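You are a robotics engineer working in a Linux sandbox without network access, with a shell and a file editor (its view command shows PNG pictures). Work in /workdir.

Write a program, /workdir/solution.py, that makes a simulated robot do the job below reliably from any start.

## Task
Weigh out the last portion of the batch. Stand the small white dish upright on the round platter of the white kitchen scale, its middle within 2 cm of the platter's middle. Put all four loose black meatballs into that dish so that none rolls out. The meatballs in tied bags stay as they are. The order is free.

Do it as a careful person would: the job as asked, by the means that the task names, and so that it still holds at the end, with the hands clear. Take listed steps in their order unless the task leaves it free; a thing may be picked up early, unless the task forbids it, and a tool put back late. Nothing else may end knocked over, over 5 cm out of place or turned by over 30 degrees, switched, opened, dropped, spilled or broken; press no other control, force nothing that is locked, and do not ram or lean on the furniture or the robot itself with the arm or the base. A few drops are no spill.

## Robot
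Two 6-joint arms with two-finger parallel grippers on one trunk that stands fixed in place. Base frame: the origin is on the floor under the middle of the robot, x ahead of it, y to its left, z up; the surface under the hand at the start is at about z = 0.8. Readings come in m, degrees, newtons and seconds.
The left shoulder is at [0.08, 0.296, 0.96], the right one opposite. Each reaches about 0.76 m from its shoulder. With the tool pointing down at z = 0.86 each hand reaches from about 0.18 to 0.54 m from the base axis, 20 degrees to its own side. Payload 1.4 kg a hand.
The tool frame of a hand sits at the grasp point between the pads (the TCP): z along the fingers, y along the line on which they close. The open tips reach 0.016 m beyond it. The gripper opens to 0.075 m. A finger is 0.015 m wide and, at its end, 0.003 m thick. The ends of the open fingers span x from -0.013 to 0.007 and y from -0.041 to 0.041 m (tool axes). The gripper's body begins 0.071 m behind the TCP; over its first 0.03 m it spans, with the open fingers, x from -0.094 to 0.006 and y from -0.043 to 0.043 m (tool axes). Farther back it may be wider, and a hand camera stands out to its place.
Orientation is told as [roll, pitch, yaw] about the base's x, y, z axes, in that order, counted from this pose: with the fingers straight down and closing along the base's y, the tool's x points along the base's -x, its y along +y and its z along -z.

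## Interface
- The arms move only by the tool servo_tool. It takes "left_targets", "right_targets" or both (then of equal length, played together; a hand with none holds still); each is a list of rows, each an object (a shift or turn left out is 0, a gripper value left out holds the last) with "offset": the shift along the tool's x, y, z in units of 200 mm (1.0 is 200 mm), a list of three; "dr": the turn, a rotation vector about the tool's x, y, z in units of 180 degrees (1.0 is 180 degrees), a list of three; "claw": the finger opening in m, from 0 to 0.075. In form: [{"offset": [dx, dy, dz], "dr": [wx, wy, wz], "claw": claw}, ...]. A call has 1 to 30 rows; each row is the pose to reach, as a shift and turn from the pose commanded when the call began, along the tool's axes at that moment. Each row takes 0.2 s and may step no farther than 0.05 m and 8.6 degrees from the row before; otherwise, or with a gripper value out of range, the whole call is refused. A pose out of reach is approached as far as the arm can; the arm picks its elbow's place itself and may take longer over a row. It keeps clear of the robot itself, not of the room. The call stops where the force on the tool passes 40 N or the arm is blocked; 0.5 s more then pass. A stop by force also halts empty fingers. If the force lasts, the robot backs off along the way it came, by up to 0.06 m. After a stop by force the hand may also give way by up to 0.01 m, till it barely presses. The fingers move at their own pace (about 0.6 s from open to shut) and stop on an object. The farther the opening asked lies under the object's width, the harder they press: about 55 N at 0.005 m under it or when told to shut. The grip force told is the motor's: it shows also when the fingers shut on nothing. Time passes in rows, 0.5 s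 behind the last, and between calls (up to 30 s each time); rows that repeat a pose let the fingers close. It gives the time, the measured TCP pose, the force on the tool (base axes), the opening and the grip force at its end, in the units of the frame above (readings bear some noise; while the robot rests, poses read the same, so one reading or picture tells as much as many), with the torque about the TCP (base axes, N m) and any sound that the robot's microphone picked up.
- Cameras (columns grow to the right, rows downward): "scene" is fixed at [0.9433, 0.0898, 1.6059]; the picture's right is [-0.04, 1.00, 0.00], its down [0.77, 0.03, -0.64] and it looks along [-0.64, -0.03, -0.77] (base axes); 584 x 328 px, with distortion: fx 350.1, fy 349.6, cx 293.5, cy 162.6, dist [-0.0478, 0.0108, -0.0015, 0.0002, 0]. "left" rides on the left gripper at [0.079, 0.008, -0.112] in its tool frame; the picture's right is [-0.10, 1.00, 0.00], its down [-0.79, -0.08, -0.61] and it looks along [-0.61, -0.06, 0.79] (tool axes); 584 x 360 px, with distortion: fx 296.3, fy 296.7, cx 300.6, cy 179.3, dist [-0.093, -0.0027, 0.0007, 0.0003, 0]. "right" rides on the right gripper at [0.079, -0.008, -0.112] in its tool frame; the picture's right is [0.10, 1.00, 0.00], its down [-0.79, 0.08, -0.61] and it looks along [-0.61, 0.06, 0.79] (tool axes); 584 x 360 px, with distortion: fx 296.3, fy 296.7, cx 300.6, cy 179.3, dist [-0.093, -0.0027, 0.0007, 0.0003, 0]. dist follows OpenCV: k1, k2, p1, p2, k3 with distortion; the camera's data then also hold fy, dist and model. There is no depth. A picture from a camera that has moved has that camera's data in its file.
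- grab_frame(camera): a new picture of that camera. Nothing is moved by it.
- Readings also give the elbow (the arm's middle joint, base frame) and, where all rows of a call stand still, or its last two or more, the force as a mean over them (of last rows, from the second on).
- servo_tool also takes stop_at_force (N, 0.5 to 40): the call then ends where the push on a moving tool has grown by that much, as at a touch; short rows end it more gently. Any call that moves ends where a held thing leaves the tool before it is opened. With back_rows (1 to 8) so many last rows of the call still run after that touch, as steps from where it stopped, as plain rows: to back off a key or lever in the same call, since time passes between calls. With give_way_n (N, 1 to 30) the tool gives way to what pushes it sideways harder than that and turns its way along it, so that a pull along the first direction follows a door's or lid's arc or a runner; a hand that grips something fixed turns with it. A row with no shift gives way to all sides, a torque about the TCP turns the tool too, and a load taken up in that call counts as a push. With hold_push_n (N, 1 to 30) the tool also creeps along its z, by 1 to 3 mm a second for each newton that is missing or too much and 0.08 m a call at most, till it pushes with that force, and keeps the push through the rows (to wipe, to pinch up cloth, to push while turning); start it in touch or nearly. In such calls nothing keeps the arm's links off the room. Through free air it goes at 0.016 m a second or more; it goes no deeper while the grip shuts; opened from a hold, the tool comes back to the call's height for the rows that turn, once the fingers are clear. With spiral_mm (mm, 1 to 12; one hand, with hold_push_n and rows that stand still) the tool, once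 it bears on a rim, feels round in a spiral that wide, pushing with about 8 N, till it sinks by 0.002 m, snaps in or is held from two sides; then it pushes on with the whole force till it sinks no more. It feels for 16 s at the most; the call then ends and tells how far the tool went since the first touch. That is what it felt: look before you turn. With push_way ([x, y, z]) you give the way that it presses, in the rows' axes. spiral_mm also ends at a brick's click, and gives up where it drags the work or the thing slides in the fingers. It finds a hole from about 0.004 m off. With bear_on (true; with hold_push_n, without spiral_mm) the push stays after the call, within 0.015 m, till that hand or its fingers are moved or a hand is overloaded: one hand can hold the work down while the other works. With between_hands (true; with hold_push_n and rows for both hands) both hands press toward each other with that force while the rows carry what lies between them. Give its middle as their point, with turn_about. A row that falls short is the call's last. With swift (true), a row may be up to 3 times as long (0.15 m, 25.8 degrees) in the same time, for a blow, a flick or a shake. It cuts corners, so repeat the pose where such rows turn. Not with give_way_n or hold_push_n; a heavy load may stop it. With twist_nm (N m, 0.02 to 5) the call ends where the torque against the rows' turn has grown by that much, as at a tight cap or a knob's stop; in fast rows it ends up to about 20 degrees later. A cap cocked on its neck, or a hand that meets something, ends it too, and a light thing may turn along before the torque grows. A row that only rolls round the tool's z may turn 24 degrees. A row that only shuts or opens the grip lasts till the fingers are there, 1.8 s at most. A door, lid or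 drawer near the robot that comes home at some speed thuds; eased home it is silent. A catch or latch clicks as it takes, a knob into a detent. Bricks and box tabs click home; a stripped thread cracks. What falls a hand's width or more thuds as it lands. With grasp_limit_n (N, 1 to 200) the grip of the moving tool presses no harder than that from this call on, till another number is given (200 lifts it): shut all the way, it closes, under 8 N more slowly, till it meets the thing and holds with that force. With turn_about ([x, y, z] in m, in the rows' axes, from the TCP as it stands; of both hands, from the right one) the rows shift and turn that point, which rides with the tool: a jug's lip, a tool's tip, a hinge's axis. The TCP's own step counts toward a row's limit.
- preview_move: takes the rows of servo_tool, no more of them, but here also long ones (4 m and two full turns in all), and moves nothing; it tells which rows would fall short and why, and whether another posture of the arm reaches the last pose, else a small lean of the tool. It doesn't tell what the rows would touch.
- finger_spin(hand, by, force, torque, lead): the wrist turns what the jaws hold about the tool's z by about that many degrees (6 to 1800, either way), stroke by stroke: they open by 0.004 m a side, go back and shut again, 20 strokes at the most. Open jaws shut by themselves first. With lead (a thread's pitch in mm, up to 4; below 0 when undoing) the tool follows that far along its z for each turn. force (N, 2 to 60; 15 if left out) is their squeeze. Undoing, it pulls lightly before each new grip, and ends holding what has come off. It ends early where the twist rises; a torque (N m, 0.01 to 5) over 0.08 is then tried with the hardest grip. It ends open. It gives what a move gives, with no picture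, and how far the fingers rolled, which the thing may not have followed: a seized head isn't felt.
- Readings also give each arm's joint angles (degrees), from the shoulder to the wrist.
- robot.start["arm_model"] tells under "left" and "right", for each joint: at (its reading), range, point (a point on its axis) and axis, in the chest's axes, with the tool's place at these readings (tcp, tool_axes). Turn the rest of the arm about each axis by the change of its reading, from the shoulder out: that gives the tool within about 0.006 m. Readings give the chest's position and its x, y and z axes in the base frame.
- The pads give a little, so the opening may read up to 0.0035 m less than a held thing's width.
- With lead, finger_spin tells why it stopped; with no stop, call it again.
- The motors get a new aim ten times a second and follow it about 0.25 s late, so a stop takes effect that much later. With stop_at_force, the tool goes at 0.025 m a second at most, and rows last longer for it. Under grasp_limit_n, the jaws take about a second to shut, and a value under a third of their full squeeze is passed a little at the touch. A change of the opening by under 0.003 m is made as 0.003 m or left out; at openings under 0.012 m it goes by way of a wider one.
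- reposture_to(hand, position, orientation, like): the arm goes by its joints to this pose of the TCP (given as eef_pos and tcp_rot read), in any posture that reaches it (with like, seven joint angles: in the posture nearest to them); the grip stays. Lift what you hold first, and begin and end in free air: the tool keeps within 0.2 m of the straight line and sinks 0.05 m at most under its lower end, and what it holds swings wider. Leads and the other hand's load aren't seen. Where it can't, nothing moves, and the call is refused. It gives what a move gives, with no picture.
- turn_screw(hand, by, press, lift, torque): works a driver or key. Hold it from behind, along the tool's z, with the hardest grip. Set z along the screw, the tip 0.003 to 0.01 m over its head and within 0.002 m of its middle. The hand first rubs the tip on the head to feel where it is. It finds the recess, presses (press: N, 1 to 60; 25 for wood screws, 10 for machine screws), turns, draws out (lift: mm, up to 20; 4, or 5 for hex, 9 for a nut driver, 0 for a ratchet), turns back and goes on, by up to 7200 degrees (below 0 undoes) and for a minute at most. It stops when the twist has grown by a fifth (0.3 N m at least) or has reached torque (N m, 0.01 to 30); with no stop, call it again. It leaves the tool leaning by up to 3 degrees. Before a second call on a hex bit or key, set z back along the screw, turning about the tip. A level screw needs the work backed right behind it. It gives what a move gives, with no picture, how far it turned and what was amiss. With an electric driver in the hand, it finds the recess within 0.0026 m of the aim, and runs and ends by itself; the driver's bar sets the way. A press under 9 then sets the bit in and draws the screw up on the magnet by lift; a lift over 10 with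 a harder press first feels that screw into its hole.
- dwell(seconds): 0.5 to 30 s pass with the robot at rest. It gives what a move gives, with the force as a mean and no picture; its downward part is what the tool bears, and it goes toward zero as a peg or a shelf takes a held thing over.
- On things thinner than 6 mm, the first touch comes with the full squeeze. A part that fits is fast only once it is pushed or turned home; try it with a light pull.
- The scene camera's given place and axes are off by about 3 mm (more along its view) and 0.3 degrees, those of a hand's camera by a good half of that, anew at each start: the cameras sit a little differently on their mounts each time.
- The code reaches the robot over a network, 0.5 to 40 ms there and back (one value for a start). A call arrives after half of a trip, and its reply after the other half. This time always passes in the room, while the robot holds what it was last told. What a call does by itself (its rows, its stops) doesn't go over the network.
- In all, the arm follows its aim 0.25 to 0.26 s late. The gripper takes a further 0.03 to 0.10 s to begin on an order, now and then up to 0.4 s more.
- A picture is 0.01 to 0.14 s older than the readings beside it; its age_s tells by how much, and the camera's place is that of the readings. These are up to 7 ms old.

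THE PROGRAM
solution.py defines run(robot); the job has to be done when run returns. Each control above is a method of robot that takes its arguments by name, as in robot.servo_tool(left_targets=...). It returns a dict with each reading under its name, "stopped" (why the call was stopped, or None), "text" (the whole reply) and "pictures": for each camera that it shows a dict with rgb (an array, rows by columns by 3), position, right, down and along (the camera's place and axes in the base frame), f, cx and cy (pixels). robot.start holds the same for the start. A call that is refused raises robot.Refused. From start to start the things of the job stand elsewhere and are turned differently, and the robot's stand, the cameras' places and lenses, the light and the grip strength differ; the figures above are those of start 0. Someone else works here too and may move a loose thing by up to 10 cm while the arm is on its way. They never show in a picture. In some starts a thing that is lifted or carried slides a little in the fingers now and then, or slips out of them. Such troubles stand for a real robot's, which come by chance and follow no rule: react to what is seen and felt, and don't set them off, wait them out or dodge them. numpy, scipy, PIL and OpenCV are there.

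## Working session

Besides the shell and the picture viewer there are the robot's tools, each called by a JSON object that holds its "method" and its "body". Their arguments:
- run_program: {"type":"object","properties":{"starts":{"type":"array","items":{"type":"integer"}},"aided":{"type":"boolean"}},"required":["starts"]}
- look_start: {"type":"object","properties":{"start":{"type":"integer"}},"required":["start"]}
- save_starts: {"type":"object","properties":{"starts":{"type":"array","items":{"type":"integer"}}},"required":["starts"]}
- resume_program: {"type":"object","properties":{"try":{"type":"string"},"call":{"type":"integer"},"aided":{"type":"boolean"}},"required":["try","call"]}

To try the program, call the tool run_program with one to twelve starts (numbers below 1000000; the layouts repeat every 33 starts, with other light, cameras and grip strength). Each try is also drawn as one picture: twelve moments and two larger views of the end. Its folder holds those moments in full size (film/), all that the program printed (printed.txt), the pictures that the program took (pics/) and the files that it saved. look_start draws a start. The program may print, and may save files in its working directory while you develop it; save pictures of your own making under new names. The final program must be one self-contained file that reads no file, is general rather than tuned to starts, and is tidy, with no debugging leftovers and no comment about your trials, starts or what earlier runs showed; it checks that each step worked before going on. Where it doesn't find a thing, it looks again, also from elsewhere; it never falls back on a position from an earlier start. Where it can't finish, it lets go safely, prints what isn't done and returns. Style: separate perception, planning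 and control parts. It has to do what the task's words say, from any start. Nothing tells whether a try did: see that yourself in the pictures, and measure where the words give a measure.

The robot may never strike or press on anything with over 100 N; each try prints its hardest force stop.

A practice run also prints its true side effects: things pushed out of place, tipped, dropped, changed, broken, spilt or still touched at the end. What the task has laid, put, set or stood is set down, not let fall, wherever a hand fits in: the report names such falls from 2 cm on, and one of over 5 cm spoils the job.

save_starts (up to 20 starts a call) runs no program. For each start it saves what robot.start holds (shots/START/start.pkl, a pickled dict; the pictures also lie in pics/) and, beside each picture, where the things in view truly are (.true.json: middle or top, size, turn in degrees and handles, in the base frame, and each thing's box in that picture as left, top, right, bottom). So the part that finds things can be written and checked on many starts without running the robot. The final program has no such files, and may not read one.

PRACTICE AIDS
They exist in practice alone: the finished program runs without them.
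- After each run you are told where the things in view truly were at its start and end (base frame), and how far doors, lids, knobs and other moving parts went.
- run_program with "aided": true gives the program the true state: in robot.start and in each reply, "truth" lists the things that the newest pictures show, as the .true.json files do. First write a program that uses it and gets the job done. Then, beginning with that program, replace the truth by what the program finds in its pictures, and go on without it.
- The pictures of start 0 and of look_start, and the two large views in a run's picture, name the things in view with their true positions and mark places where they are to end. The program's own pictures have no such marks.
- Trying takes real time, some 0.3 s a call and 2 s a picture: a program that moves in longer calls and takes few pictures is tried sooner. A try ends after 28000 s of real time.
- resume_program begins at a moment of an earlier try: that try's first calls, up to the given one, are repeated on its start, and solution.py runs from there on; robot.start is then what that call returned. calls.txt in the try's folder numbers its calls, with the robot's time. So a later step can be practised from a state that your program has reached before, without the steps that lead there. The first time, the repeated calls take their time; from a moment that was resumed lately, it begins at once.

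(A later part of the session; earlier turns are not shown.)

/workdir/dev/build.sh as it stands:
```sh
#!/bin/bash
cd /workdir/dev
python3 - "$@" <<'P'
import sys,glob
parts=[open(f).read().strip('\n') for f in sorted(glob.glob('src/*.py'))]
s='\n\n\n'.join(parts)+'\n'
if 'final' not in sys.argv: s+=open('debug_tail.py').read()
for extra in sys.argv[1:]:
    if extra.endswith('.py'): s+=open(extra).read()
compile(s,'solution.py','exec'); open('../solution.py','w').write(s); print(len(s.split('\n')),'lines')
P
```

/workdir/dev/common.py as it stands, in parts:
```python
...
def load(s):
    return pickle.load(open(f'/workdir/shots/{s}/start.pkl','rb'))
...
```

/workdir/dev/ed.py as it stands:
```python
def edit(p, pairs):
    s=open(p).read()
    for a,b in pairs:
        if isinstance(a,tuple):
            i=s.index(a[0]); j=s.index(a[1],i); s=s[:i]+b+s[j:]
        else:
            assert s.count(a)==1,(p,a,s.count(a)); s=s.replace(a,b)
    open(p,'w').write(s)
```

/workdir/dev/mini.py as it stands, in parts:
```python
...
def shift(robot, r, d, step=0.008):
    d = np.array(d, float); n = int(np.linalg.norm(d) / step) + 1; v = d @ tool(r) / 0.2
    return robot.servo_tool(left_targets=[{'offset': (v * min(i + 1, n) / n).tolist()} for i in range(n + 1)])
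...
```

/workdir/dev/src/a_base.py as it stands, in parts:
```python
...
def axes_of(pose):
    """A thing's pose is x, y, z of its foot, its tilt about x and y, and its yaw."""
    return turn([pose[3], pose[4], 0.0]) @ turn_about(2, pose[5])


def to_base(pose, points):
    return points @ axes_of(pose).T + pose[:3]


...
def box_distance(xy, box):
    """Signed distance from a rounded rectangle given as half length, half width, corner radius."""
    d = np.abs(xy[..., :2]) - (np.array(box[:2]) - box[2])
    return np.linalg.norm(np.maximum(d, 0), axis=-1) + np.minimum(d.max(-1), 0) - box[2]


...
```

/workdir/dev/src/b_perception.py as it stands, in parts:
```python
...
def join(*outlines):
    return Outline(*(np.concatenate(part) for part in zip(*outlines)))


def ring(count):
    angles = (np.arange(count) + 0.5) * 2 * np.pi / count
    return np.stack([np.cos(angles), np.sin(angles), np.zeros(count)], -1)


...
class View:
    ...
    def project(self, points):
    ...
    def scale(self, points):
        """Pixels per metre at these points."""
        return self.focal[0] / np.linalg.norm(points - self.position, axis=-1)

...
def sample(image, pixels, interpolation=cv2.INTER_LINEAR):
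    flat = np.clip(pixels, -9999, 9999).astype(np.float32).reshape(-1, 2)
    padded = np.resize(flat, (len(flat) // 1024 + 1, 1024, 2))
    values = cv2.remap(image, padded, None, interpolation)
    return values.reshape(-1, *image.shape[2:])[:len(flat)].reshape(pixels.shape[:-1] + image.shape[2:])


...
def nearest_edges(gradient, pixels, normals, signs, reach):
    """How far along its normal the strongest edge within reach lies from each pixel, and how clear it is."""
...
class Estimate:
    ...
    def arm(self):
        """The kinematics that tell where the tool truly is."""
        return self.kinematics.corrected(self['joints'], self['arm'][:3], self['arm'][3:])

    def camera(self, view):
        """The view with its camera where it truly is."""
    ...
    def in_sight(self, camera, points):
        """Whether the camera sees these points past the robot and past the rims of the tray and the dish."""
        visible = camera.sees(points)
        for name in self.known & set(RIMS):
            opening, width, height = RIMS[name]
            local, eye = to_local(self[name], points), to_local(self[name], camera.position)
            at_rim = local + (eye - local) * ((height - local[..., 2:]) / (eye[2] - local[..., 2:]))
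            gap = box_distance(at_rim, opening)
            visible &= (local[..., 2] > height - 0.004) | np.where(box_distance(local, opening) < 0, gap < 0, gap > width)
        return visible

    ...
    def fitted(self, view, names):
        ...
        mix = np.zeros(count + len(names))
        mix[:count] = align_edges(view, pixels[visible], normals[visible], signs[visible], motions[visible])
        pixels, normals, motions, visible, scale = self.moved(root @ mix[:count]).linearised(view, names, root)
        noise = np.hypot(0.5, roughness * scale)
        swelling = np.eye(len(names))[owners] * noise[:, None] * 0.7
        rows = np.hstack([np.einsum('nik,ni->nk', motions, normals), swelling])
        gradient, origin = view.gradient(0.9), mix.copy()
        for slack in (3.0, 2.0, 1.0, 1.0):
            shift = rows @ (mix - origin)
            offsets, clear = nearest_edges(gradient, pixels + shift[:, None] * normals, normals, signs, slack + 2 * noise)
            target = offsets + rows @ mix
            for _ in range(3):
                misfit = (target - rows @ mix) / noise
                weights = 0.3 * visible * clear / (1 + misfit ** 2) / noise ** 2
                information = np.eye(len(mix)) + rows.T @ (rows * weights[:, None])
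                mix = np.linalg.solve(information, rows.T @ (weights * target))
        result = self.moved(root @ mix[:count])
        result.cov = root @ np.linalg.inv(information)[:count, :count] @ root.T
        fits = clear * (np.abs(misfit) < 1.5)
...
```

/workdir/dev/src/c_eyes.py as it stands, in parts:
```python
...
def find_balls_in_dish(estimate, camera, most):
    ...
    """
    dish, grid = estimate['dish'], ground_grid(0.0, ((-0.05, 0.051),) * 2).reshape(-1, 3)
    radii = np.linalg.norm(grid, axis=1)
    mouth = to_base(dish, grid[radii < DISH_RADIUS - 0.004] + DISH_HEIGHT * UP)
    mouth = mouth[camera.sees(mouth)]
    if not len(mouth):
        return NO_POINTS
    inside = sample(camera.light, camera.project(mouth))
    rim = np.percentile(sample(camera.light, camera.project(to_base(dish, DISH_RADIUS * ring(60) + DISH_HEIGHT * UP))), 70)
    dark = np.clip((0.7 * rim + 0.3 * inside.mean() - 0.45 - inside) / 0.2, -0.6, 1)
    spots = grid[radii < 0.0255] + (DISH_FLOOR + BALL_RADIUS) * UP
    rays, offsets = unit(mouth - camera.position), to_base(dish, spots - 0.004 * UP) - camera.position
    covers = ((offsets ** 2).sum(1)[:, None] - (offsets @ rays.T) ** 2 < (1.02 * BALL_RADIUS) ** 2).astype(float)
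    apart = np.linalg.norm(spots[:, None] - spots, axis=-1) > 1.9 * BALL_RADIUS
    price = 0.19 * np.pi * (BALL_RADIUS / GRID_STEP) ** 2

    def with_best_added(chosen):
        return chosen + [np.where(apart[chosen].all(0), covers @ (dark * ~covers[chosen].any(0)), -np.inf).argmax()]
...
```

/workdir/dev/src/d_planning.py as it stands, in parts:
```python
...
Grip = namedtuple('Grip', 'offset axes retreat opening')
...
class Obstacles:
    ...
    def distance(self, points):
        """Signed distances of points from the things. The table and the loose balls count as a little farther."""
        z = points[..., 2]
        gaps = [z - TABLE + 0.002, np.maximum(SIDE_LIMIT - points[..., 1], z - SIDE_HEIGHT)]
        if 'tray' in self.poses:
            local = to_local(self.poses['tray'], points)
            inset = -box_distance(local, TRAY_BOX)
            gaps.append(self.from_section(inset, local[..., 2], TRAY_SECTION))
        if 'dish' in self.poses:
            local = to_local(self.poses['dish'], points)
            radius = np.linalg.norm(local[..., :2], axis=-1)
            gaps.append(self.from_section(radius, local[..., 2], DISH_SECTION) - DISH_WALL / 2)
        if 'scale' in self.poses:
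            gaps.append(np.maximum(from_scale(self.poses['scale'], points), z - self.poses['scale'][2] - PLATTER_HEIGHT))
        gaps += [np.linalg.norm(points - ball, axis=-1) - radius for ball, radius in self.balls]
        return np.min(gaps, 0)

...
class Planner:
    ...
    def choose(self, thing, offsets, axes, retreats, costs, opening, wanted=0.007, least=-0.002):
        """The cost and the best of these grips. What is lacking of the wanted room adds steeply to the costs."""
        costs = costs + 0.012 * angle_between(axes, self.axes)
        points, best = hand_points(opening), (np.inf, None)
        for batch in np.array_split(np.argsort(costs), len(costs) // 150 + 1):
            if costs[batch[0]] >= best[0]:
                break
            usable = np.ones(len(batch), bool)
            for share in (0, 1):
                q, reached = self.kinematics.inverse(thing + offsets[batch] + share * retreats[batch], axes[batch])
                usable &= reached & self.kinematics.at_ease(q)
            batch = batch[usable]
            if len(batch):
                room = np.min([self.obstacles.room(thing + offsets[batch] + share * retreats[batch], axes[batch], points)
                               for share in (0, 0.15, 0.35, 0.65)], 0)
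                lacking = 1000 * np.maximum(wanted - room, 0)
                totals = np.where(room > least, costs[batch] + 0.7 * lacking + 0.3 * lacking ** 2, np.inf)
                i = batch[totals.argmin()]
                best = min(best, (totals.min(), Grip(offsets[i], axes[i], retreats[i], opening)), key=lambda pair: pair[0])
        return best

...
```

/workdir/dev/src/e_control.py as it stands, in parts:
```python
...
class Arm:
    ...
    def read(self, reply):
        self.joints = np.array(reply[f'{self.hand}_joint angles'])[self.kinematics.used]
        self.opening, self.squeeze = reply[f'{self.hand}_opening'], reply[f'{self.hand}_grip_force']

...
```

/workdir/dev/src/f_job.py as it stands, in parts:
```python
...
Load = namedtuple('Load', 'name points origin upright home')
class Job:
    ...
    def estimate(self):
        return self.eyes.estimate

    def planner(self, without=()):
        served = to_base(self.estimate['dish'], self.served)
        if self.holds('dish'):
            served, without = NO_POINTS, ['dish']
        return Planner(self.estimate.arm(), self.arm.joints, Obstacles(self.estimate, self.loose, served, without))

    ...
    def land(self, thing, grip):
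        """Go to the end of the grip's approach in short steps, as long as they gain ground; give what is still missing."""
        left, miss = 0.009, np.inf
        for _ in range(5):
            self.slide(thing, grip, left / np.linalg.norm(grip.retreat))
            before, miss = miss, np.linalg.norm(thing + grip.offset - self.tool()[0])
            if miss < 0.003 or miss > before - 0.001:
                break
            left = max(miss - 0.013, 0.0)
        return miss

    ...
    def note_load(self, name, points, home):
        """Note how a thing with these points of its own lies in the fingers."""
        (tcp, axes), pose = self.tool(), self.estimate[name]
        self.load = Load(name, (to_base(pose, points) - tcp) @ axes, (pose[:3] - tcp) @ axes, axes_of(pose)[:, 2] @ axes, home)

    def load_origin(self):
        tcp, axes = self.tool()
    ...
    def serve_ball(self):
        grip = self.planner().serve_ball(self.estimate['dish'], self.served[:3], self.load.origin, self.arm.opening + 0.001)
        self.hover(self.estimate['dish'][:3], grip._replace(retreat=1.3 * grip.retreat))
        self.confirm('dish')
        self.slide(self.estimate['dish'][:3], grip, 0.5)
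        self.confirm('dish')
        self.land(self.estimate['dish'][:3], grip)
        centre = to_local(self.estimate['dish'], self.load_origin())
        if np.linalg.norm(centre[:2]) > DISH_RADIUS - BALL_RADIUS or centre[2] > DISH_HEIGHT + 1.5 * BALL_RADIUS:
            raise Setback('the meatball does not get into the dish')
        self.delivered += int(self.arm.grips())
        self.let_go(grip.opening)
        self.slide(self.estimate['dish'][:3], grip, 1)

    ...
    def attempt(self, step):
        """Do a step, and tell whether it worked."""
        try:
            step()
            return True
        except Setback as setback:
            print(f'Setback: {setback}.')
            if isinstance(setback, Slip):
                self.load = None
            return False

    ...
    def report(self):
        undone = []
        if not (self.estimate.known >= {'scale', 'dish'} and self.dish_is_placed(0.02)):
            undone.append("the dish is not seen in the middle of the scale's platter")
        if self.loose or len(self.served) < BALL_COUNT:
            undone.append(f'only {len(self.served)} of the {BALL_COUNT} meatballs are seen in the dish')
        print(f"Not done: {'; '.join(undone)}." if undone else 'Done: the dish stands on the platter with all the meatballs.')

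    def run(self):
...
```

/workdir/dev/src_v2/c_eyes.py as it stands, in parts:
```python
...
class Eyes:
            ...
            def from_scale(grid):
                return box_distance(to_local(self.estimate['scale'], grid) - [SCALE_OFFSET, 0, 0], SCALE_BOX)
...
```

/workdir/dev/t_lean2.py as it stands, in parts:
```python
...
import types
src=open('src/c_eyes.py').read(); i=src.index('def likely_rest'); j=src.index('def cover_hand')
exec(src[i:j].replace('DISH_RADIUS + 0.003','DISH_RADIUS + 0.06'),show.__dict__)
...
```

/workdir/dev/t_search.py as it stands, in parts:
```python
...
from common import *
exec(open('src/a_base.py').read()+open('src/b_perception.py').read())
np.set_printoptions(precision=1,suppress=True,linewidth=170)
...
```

{"method": "run_program", "body": {"starts": [2,3,0], "aided": true}}

```text
start 2: the program ran to its end; ended at 94 s after 71 calls; force stops 0; side effects: none; picture: runs/105_start2/film.png
truly, at the start (base frame, m): dip dish middle [0.374, 0.181, 0.815], turned 131.0 degrees; scale platter middle [0.465, -0.08, 0.834], turned -90.0 degrees; black meatball middle [0.546, 0.17, 0.814], turned -14.0 degrees; black meatball middle [0.575, 0.115, 0.814], turned -173.0 degrees; black meatball middle [0.539, 0.229, 0.814], turned 145.0 degrees; black meatball middle [0.588, 0.226, 0.815], turned -56.0 degrees; light key middle [0.349, -0.136, 0.828], slid to -0.0 (shut 0.0, open 0.001); tare key middle [0.349, -0.114, 0.828], slid to -0.0 (shut 0.0, open 0.001); power key middle [0.349, -0.092, 0.828], slid to -0.0 (shut 0.0, open 0.001); kitchen scale middle [0.43, -0.08, 0.816], turned -90.0 degrees; tied meatball bag middle [0.662, -0.267, 0.839], turned -90.0 degrees; zip bag of flour middle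 [0.543, -0.53, 0.828], turned -76.0 degrees; zip bag of flour middle [0.551, -0.536, 0.82], turned -83.0 degrees; zip bag of flour middle [0.559, -0.542, 0.812], turned -93.0 degrees; pack of plastic bags middle [0.669, -0.413, 0.811], turned -92.0 degrees; zip bag of flour middle [0.567, -0.546, 0.804], turned -86.0 degrees
truly, at the end (base frame, m): dip dish middle [0.463, -0.082, 0.853], turned 31.0 degrees; scale platter middle [0.465, -0.08, 0.834], turned -90.0 degrees; black meatball middle [0.546, 0.17, 0.814], turned -14.0 degrees; black meatball middle [0.465, -0.077, 0.857], turned -109.0 degrees; black meatball middle [0.539, 0.229, 0.814], turned 145.0 degrees; black meatball middle [0.588, 0.226, 0.815], turned -56.0 degrees; power key middle [0.349, -0.092, 0.828], slid to -0.0 (shut 0.0, open 0.001); kitchen scale middle [0.43, -0.08, 0.816], turned -90.0 degrees; light key middle [0.349, -0.136, 0.828], slid to -0.0 (shut 0.0, open 0.001); tare key middle [0.349, -0.114, 0.828], slid to -0.0 (shut 0.0, open 0.001); zip bag of flour middle [0.543, -0.53, 0.828], turned -76.0 degrees; zip bag of flour middle [0.551, -0.536, 0.82], turned -83.0 degrees; steel tray middle [0.659, 0.18, 0.825], turned -93.0 degrees; zip bag of flour middle [0.559, -0.542, 0.812], turned -93.0 degrees; zip bag of flour middle [0.567, -0.546, 0.804], turned -86.0 degrees; pack of plastic bags middle [0.669, -0.413, 0.811], turned -92.0 degrees
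truly, parts that move: light key slides from 0 (shut) to 1 (open) mm: -0 at the start, -0 to -0 on the way, -0 at the end; tare key slides from 0 (shut) to 1 (open) mm: -0 at the start, -0 to -0 on the way, -0 at the end; power key slides from 0 (shut) to 1 (open) mm: -0 at the start, -0 to -0 on the way, -0 at the end
Setback: the dish is not where it was.
Not done: only 1 of the 4 meatballs are seen in the dish.

start 3: the program ran to its end; ended at 181 s after 123 calls; force stops 0; side effects: none; picture: runs/105_start3/film.png
truly, at the start (base frame, m): dip dish middle [0.472, 0.191, 0.815], turned -115.0 degrees; scale platter middle [0.515, -0.08, 0.834], turned -90.0 degrees; black meatball middle [0.596, 0.17, 0.814], turned -14.0 degrees; black meatball middle [0.625, 0.115, 0.814], turned -173.0 degrees; black meatball middle [0.589, 0.229, 0.814], turned 145.0 degrees; black meatball middle [0.638, 0.226, 0.815], turned -56.0 degrees; power key middle [0.399, -0.092, 0.828], slid to -0.0 (shut 0.0, open 0.001); tare key middle [0.399, -0.114, 0.828], slid to -0.0 (shut 0.0, open 0.001); light key middle [0.399, -0.136, 0.828], slid to -0.0 (shut 0.0, open 0.001); kitchen scale middle [0.48, -0.08, 0.816], turned -90.0 degrees
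truly, at the end (base frame, m): dip dish middle [0.513, -0.081, 0.853], turned 134.0 degrees; scale platter middle [0.515, -0.08, 0.834], turned -90.0 degrees; black meatball middle [0.494, -0.084, 0.859], turned 35.0 degrees; black meatball middle [0.527, -0.071, 0.857], turned -168.0 degrees; black meatball middle [0.589, 0.229, 0.814], turned 145.0 degrees; black meatball middle [0.638, 0.226, 0.814], turned -56.0 degrees; steel tray middle [0.709, 0.18, 0.824], turned -93.0 degrees; light key middle [0.399, -0.136, 0.828], slid to -0.0 (shut 0.0, open 0.001); tare key middle [0.399, -0.114, 0.828], slid to -0.0 (shut 0.0, open 0.001); power key middle [0.399, -0.092, 0.828], slid to -0.0 (shut 0.0, open 0.001); zip bag of flour middle [0.593, -0.53, 0.828], turned -76.0 degrees; zip bag of flour middle [0.601, -0.536, 0.82], turned -83.0 degrees; zip bag of flour middle [0.609, -0.542, 0.812], turned -93.0 degrees; kitchen scale middle [0.48, -0.08, 0.816], turned -90.0 degrees; zip bag of flour middle [0.617, -0.546, 0.804], turned -86.0 degrees
truly, parts that move: power key slides from 0 (shut) to 1 (open) mm: -0 at the start, -0 to -0 on the way, -0 at the end; tare key slides from 0 (shut) to 1 (open) mm: -0 at the start, -0 to -0 on the way, -0 at the end; light key slides from 0 (shut) to 1 (open) mm: -0 at the start, -0 to -0 on the way, -0 at the end
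blind, mode 2
Setback: the dish is not where it was.
Setback: hook forbids put_back.
Setback: the scale, the tray or the dish is not to be seen.
Not done: the dish is not seen in the middle of the scale's platter; only 1 of the 4 meatballs are seen in the dish.

start 0: the program ran to its end; ended at 123 s after 74 calls; force stops 0; side effects: none; picture: runs/105_start0/film.png
truly, at the start (base frame, m): dip dish middle [0.359, 0.149, 0.815], turned -91.0 degrees; scale platter middle [0.515, -0.08, 0.834], turned -90.0 degrees; black meatball middle [0.596, 0.17, 0.814], turned -14.0 degrees; black meatball middle [0.625, 0.115, 0.814], turned -173.0 degrees; black meatball middle [0.589, 0.229, 0.814], turned 145.0 degrees; black meatball middle [0.638, 0.226, 0.815], turned -56.0 degrees; light key middle [0.399, -0.136, 0.828], slid to -0.0 (shut 0.0, open 0.001); tare key middle [0.399, -0.114, 0.828], slid to -0.0 (shut 0.0, open 0.001); power key middle [0.399, -0.092, 0.828], slid to -0.0 (shut 0.0, open 0.001); kitchen scale middle [0.48, -0.08, 0.816], turned -90.0 degrees; zip bag of flour middle [0.593, -0.53, 0.828], turned -76.0 degrees; zip bag of flour middle [0.601, -0.536, 0.82], turned -83.0 degrees; tied meatball bag middle [0.712, -0.267, 0.839], turned -90.0 degrees; zip bag of flour middle [0.609, -0.542, 0.812], turned -93.0 degrees; zip bag of flour middle [0.617, -0.546, 0.804], turned -86.0 degrees; pack of plastic bags middle [0.719, -0.413, 0.811], turned -92.0 degrees
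truly, at the end (base frame, m): dip dish middle [0.5, -0.068, 0.853], turned 168.0 degrees; scale platter middle [0.515, -0.08, 0.834], turned -90.0 degrees; black meatball middle [0.596, 0.17, 0.814], turned -14.0 degrees; black meatball middle [0.625, 0.115, 0.814], turned -173.0 degrees; black meatball middle [0.589, 0.229, 0.814], turned 145.0 degrees; black meatball middle [0.638, 0.226, 0.815], turned -56.0 degrees; steel tray middle [0.709, 0.18, 0.825], turned -93.0 degrees; light key middle [0.399, -0.136, 0.828], slid to -0.0 (shut 0.0, open 0.001); tare key middle [0.399, -0.114, 0.828], slid to -0.0 (shut 0.0, open 0.001); power key middle [0.399, -0.092, 0.828], slid to -0.0 (shut 0.0, open 0.001); zip bag of flour middle [0.593, -0.53, 0.828], turned -76.0 degrees; zip bag of flour middle [0.601, -0.536, 0.82], turned -83.0 degrees; zip bag of flour middle [0.609, -0.542, 0.812], turned -93.0 degrees; kitchen scale middle [0.48, -0.08, 0.816], turned -90.0 degrees; zip bag of flour middle [0.617, -0.546, 0.804], turned -86.0 degrees
truly, parts that move: light key slides from 0 (shut) to 1 (open) mm: -0 at the start, -0 to -0 on the way, -0 at the end; tare key slides from 0 (shut) to 1 (open) mm: -0 at the start, -0 to -0 on the way, -0 at the end; power key slides from 0 (shut) to 1 (open) mm: -0 at the start, -0 to -0 on the way, -0 at the end
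blind, mode 3
Setback: the dish is not seen in the fingers.
Setback: hook forbids put_back.
Setback: the scale, the tray or the dish is not to be seen.
Setback: the scale, the tray or the dish is not to be seen.
Setback: the scale, the tray or the dish is not to be seen.
Not done: the dish is not seen in the middle of the scale's platter; only 0 of the 4 meatballs are seen in the dish.
```

```bash
cd /workdir/dev; python3 - <<'P'
from ed import edit
edit('src/f_job.py', [('''        """Do a step, and tell whether it worked."""''', '''        """Do a step, and tell whether it worked. A computation that breaks down counts as a setback too."""'''),
("except Setback as setback:", "except (Setback, ValueError) as setback:")])
P
./build.sh final; cd ..; python3 - <<'P'
import ast,re,collections
s=open('solution.py').read(); t=ast.parse(s)
words=collections.Counter(re.findall(r'[A-Za-z_]\w*',s))
for n in ast.walk(t):
    if isinstance(n,(ast.FunctionDef,ast.ClassDef)) and words[n.name]<2: print('unused def',n.name)
    if isinstance(n,ast.Name) and isinstance(n.ctx,ast.Store) and words[n.id]<2: print('unused name',n.id)
    if isinstance(n,ast.Attribute) and isinstance(n.ctx,ast.Store) and words[n.attr]<2: print('unused attr',n.attr)
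    if isinstance(n,ast.FunctionDef):
        loads={x.id for x in ast.walk(n) if isinstance(x,ast.Name) and isinstance(x.ctx,ast.Load)}
        for v in {x.id for x in ast.walk(n) if isinstance(x,ast.Name) and isinstance(x.ctx,ast.Store)}|{a.arg for a in n.args.args}:
            if v not in loads and v not in('_','self'): print('unused local',n.name,v)
for i,l in enumerate(s.split('\n')):
    if len(l)>120: print(i+1,len(l),l.strip()[:70])
P
```

```text
1469 lines
unused def __getitem__
508 122 visible &= (local[..., 2] > height - 0.004) | np.where(box_distance(lo
554 122 offsets, clear = nearest_edges(gradient, pixels + shift[:, None] * nor
664 123 rim = np.percentile(sample(camera.light, camera.project(to_base(dish, 
851 121 gaps.append(np.maximum(from_scale(self.poses['scale'], points), z - se
916 121 room = np.min([self.obstacles.room(thing + offsets[batch] + share * re
921 123 best = min(best, (totals.min(), Grip(offsets[i], axes[i], retreats[i],
1205 123 """Go to the end of the grip's approach in short steps, as long as the
1301 127 self.load = Load(name, (to_base(pose, points) - tcp) @ axes, (pose[:3]
1368 124 grip = self.planner().serve_ball(self.estimate['dish'], self.served[:3
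1451 126 print(f"Not done: {'; '.join(undone)}." if undone else 'Done: the dish
```

```bash
cd /workdir/dev; python3 - <<'P'
from ed import edit
edit('src/b_perception.py', [
('''            visible &= (local[..., 2] > height - 0.004) | np.where(box_distance(local, opening) < 0, gap < 0, gap > width)
''','''            past_rim = np.where(box_distance(local, opening) < 0, gap < 0, gap > width)
            visible &= past_rim | (local[..., 2] > height - 0.004)
'''),
('''            shift = rows @ (mix - origin)
            offsets, clear = nearest_edges(gradient, pixels + shift[:, None] * normals, normals, signs, slack + 2 * noise)
''','''            expected = pixels + (rows @ (mix - origin))[:, None] * normals
            offsets, clear = nearest_edges(gradient, expected, normals, signs, slack + 2 * noise)
''')])
edit('src/c_eyes.py', [
('''    rim = np.percentile(sample(camera.light, camera.project(to_base(dish, DISH_RADIUS * ring(60) + DISH_HEIGHT * UP))), 70)
    dark = np.clip((0.7 * rim + 0.3''','''    rim = sample(camera.light, camera.project(to_base(dish, DISH_RADIUS * ring(60) + DISH_HEIGHT * UP)))
    dark = np.clip((0.7 * np.percentile(rim, 70) + 0.3''')])
edit('src/d_planning.py', [
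('''            gaps.append(np.maximum(from_scale(self.poses['scale'], points), z - self.poses['scale'][2] - PLATTER_HEIGHT))
''','''            scale = self.poses['scale']
            gaps.append(np.maximum(from_scale(scale, points), z - scale[2] - PLATTER_HEIGHT))
'''),
('''                room = np.min([self.obstacles.room(thing + offsets[batch] + share * retreats[batch], axes[batch], points)
''','''                ends = thing + offsets[batch]
                room = np.min([self.obstacles.room(ends + share * retreats[batch], axes[batch], points)
'''),
('''                i = batch[totals.argmin()]
                best = min(best, (totals.min(), Grip(offsets[i], axes[i], retreats[i], opening)), key=lambda pair: pair[0])
''','''                if totals.min() < best[0]:
                    i = batch[totals.argmin()]
                    best = totals.min(), Grip(offsets[i], axes[i], retreats[i], opening)
''')])
edit('src/f_job.py', [
('''"""Go to the end of the grip's approach in short steps, as long as they gain ground; give what is still missing."""''',
 '''"""Go to the end of the grip's approach in short steps while they gain ground; give the distance left."""'''),
('''        self.load = Load(name, (to_base(pose, points) - tcp) @ axes, (pose[:3] - tcp) @ axes, axes_of(pose)[:, 2] @ axes, home)
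''','''        self.load = Load(name, (to_base(pose, points) - tcp) @ axes, (pose[:3] - tcp) @ axes,
                         axes_of(pose)[:, 2] @ axes, home)
'''),
('''        grip = self.planner().serve_ball(self.estimate['dish'], self.served[:3], self.load.origin, self.arm.opening + 0.001)
''','''        width = self.arm.opening + 0.001
        grip = self.planner().serve_ball(self.estimate['dish'], self.served[:3], self.load.origin, width)
'''),
('''        print(f"Not done: {'; '.join(undone)}." if undone else 'Done: the dish stands on the platter with all the meatballs.')
''','''        if undone:
            print(f"Not done: {'; '.join(undone)}.")
        else:
            print('Done: the dish stands on the platter with all the meatballs in it.')
''')])
P
./build.sh final; awk 'length>120{print FILENAME": "FNR}' ../solution.py; ./build.sh
```

```text
1478 lines
1565 lines
```

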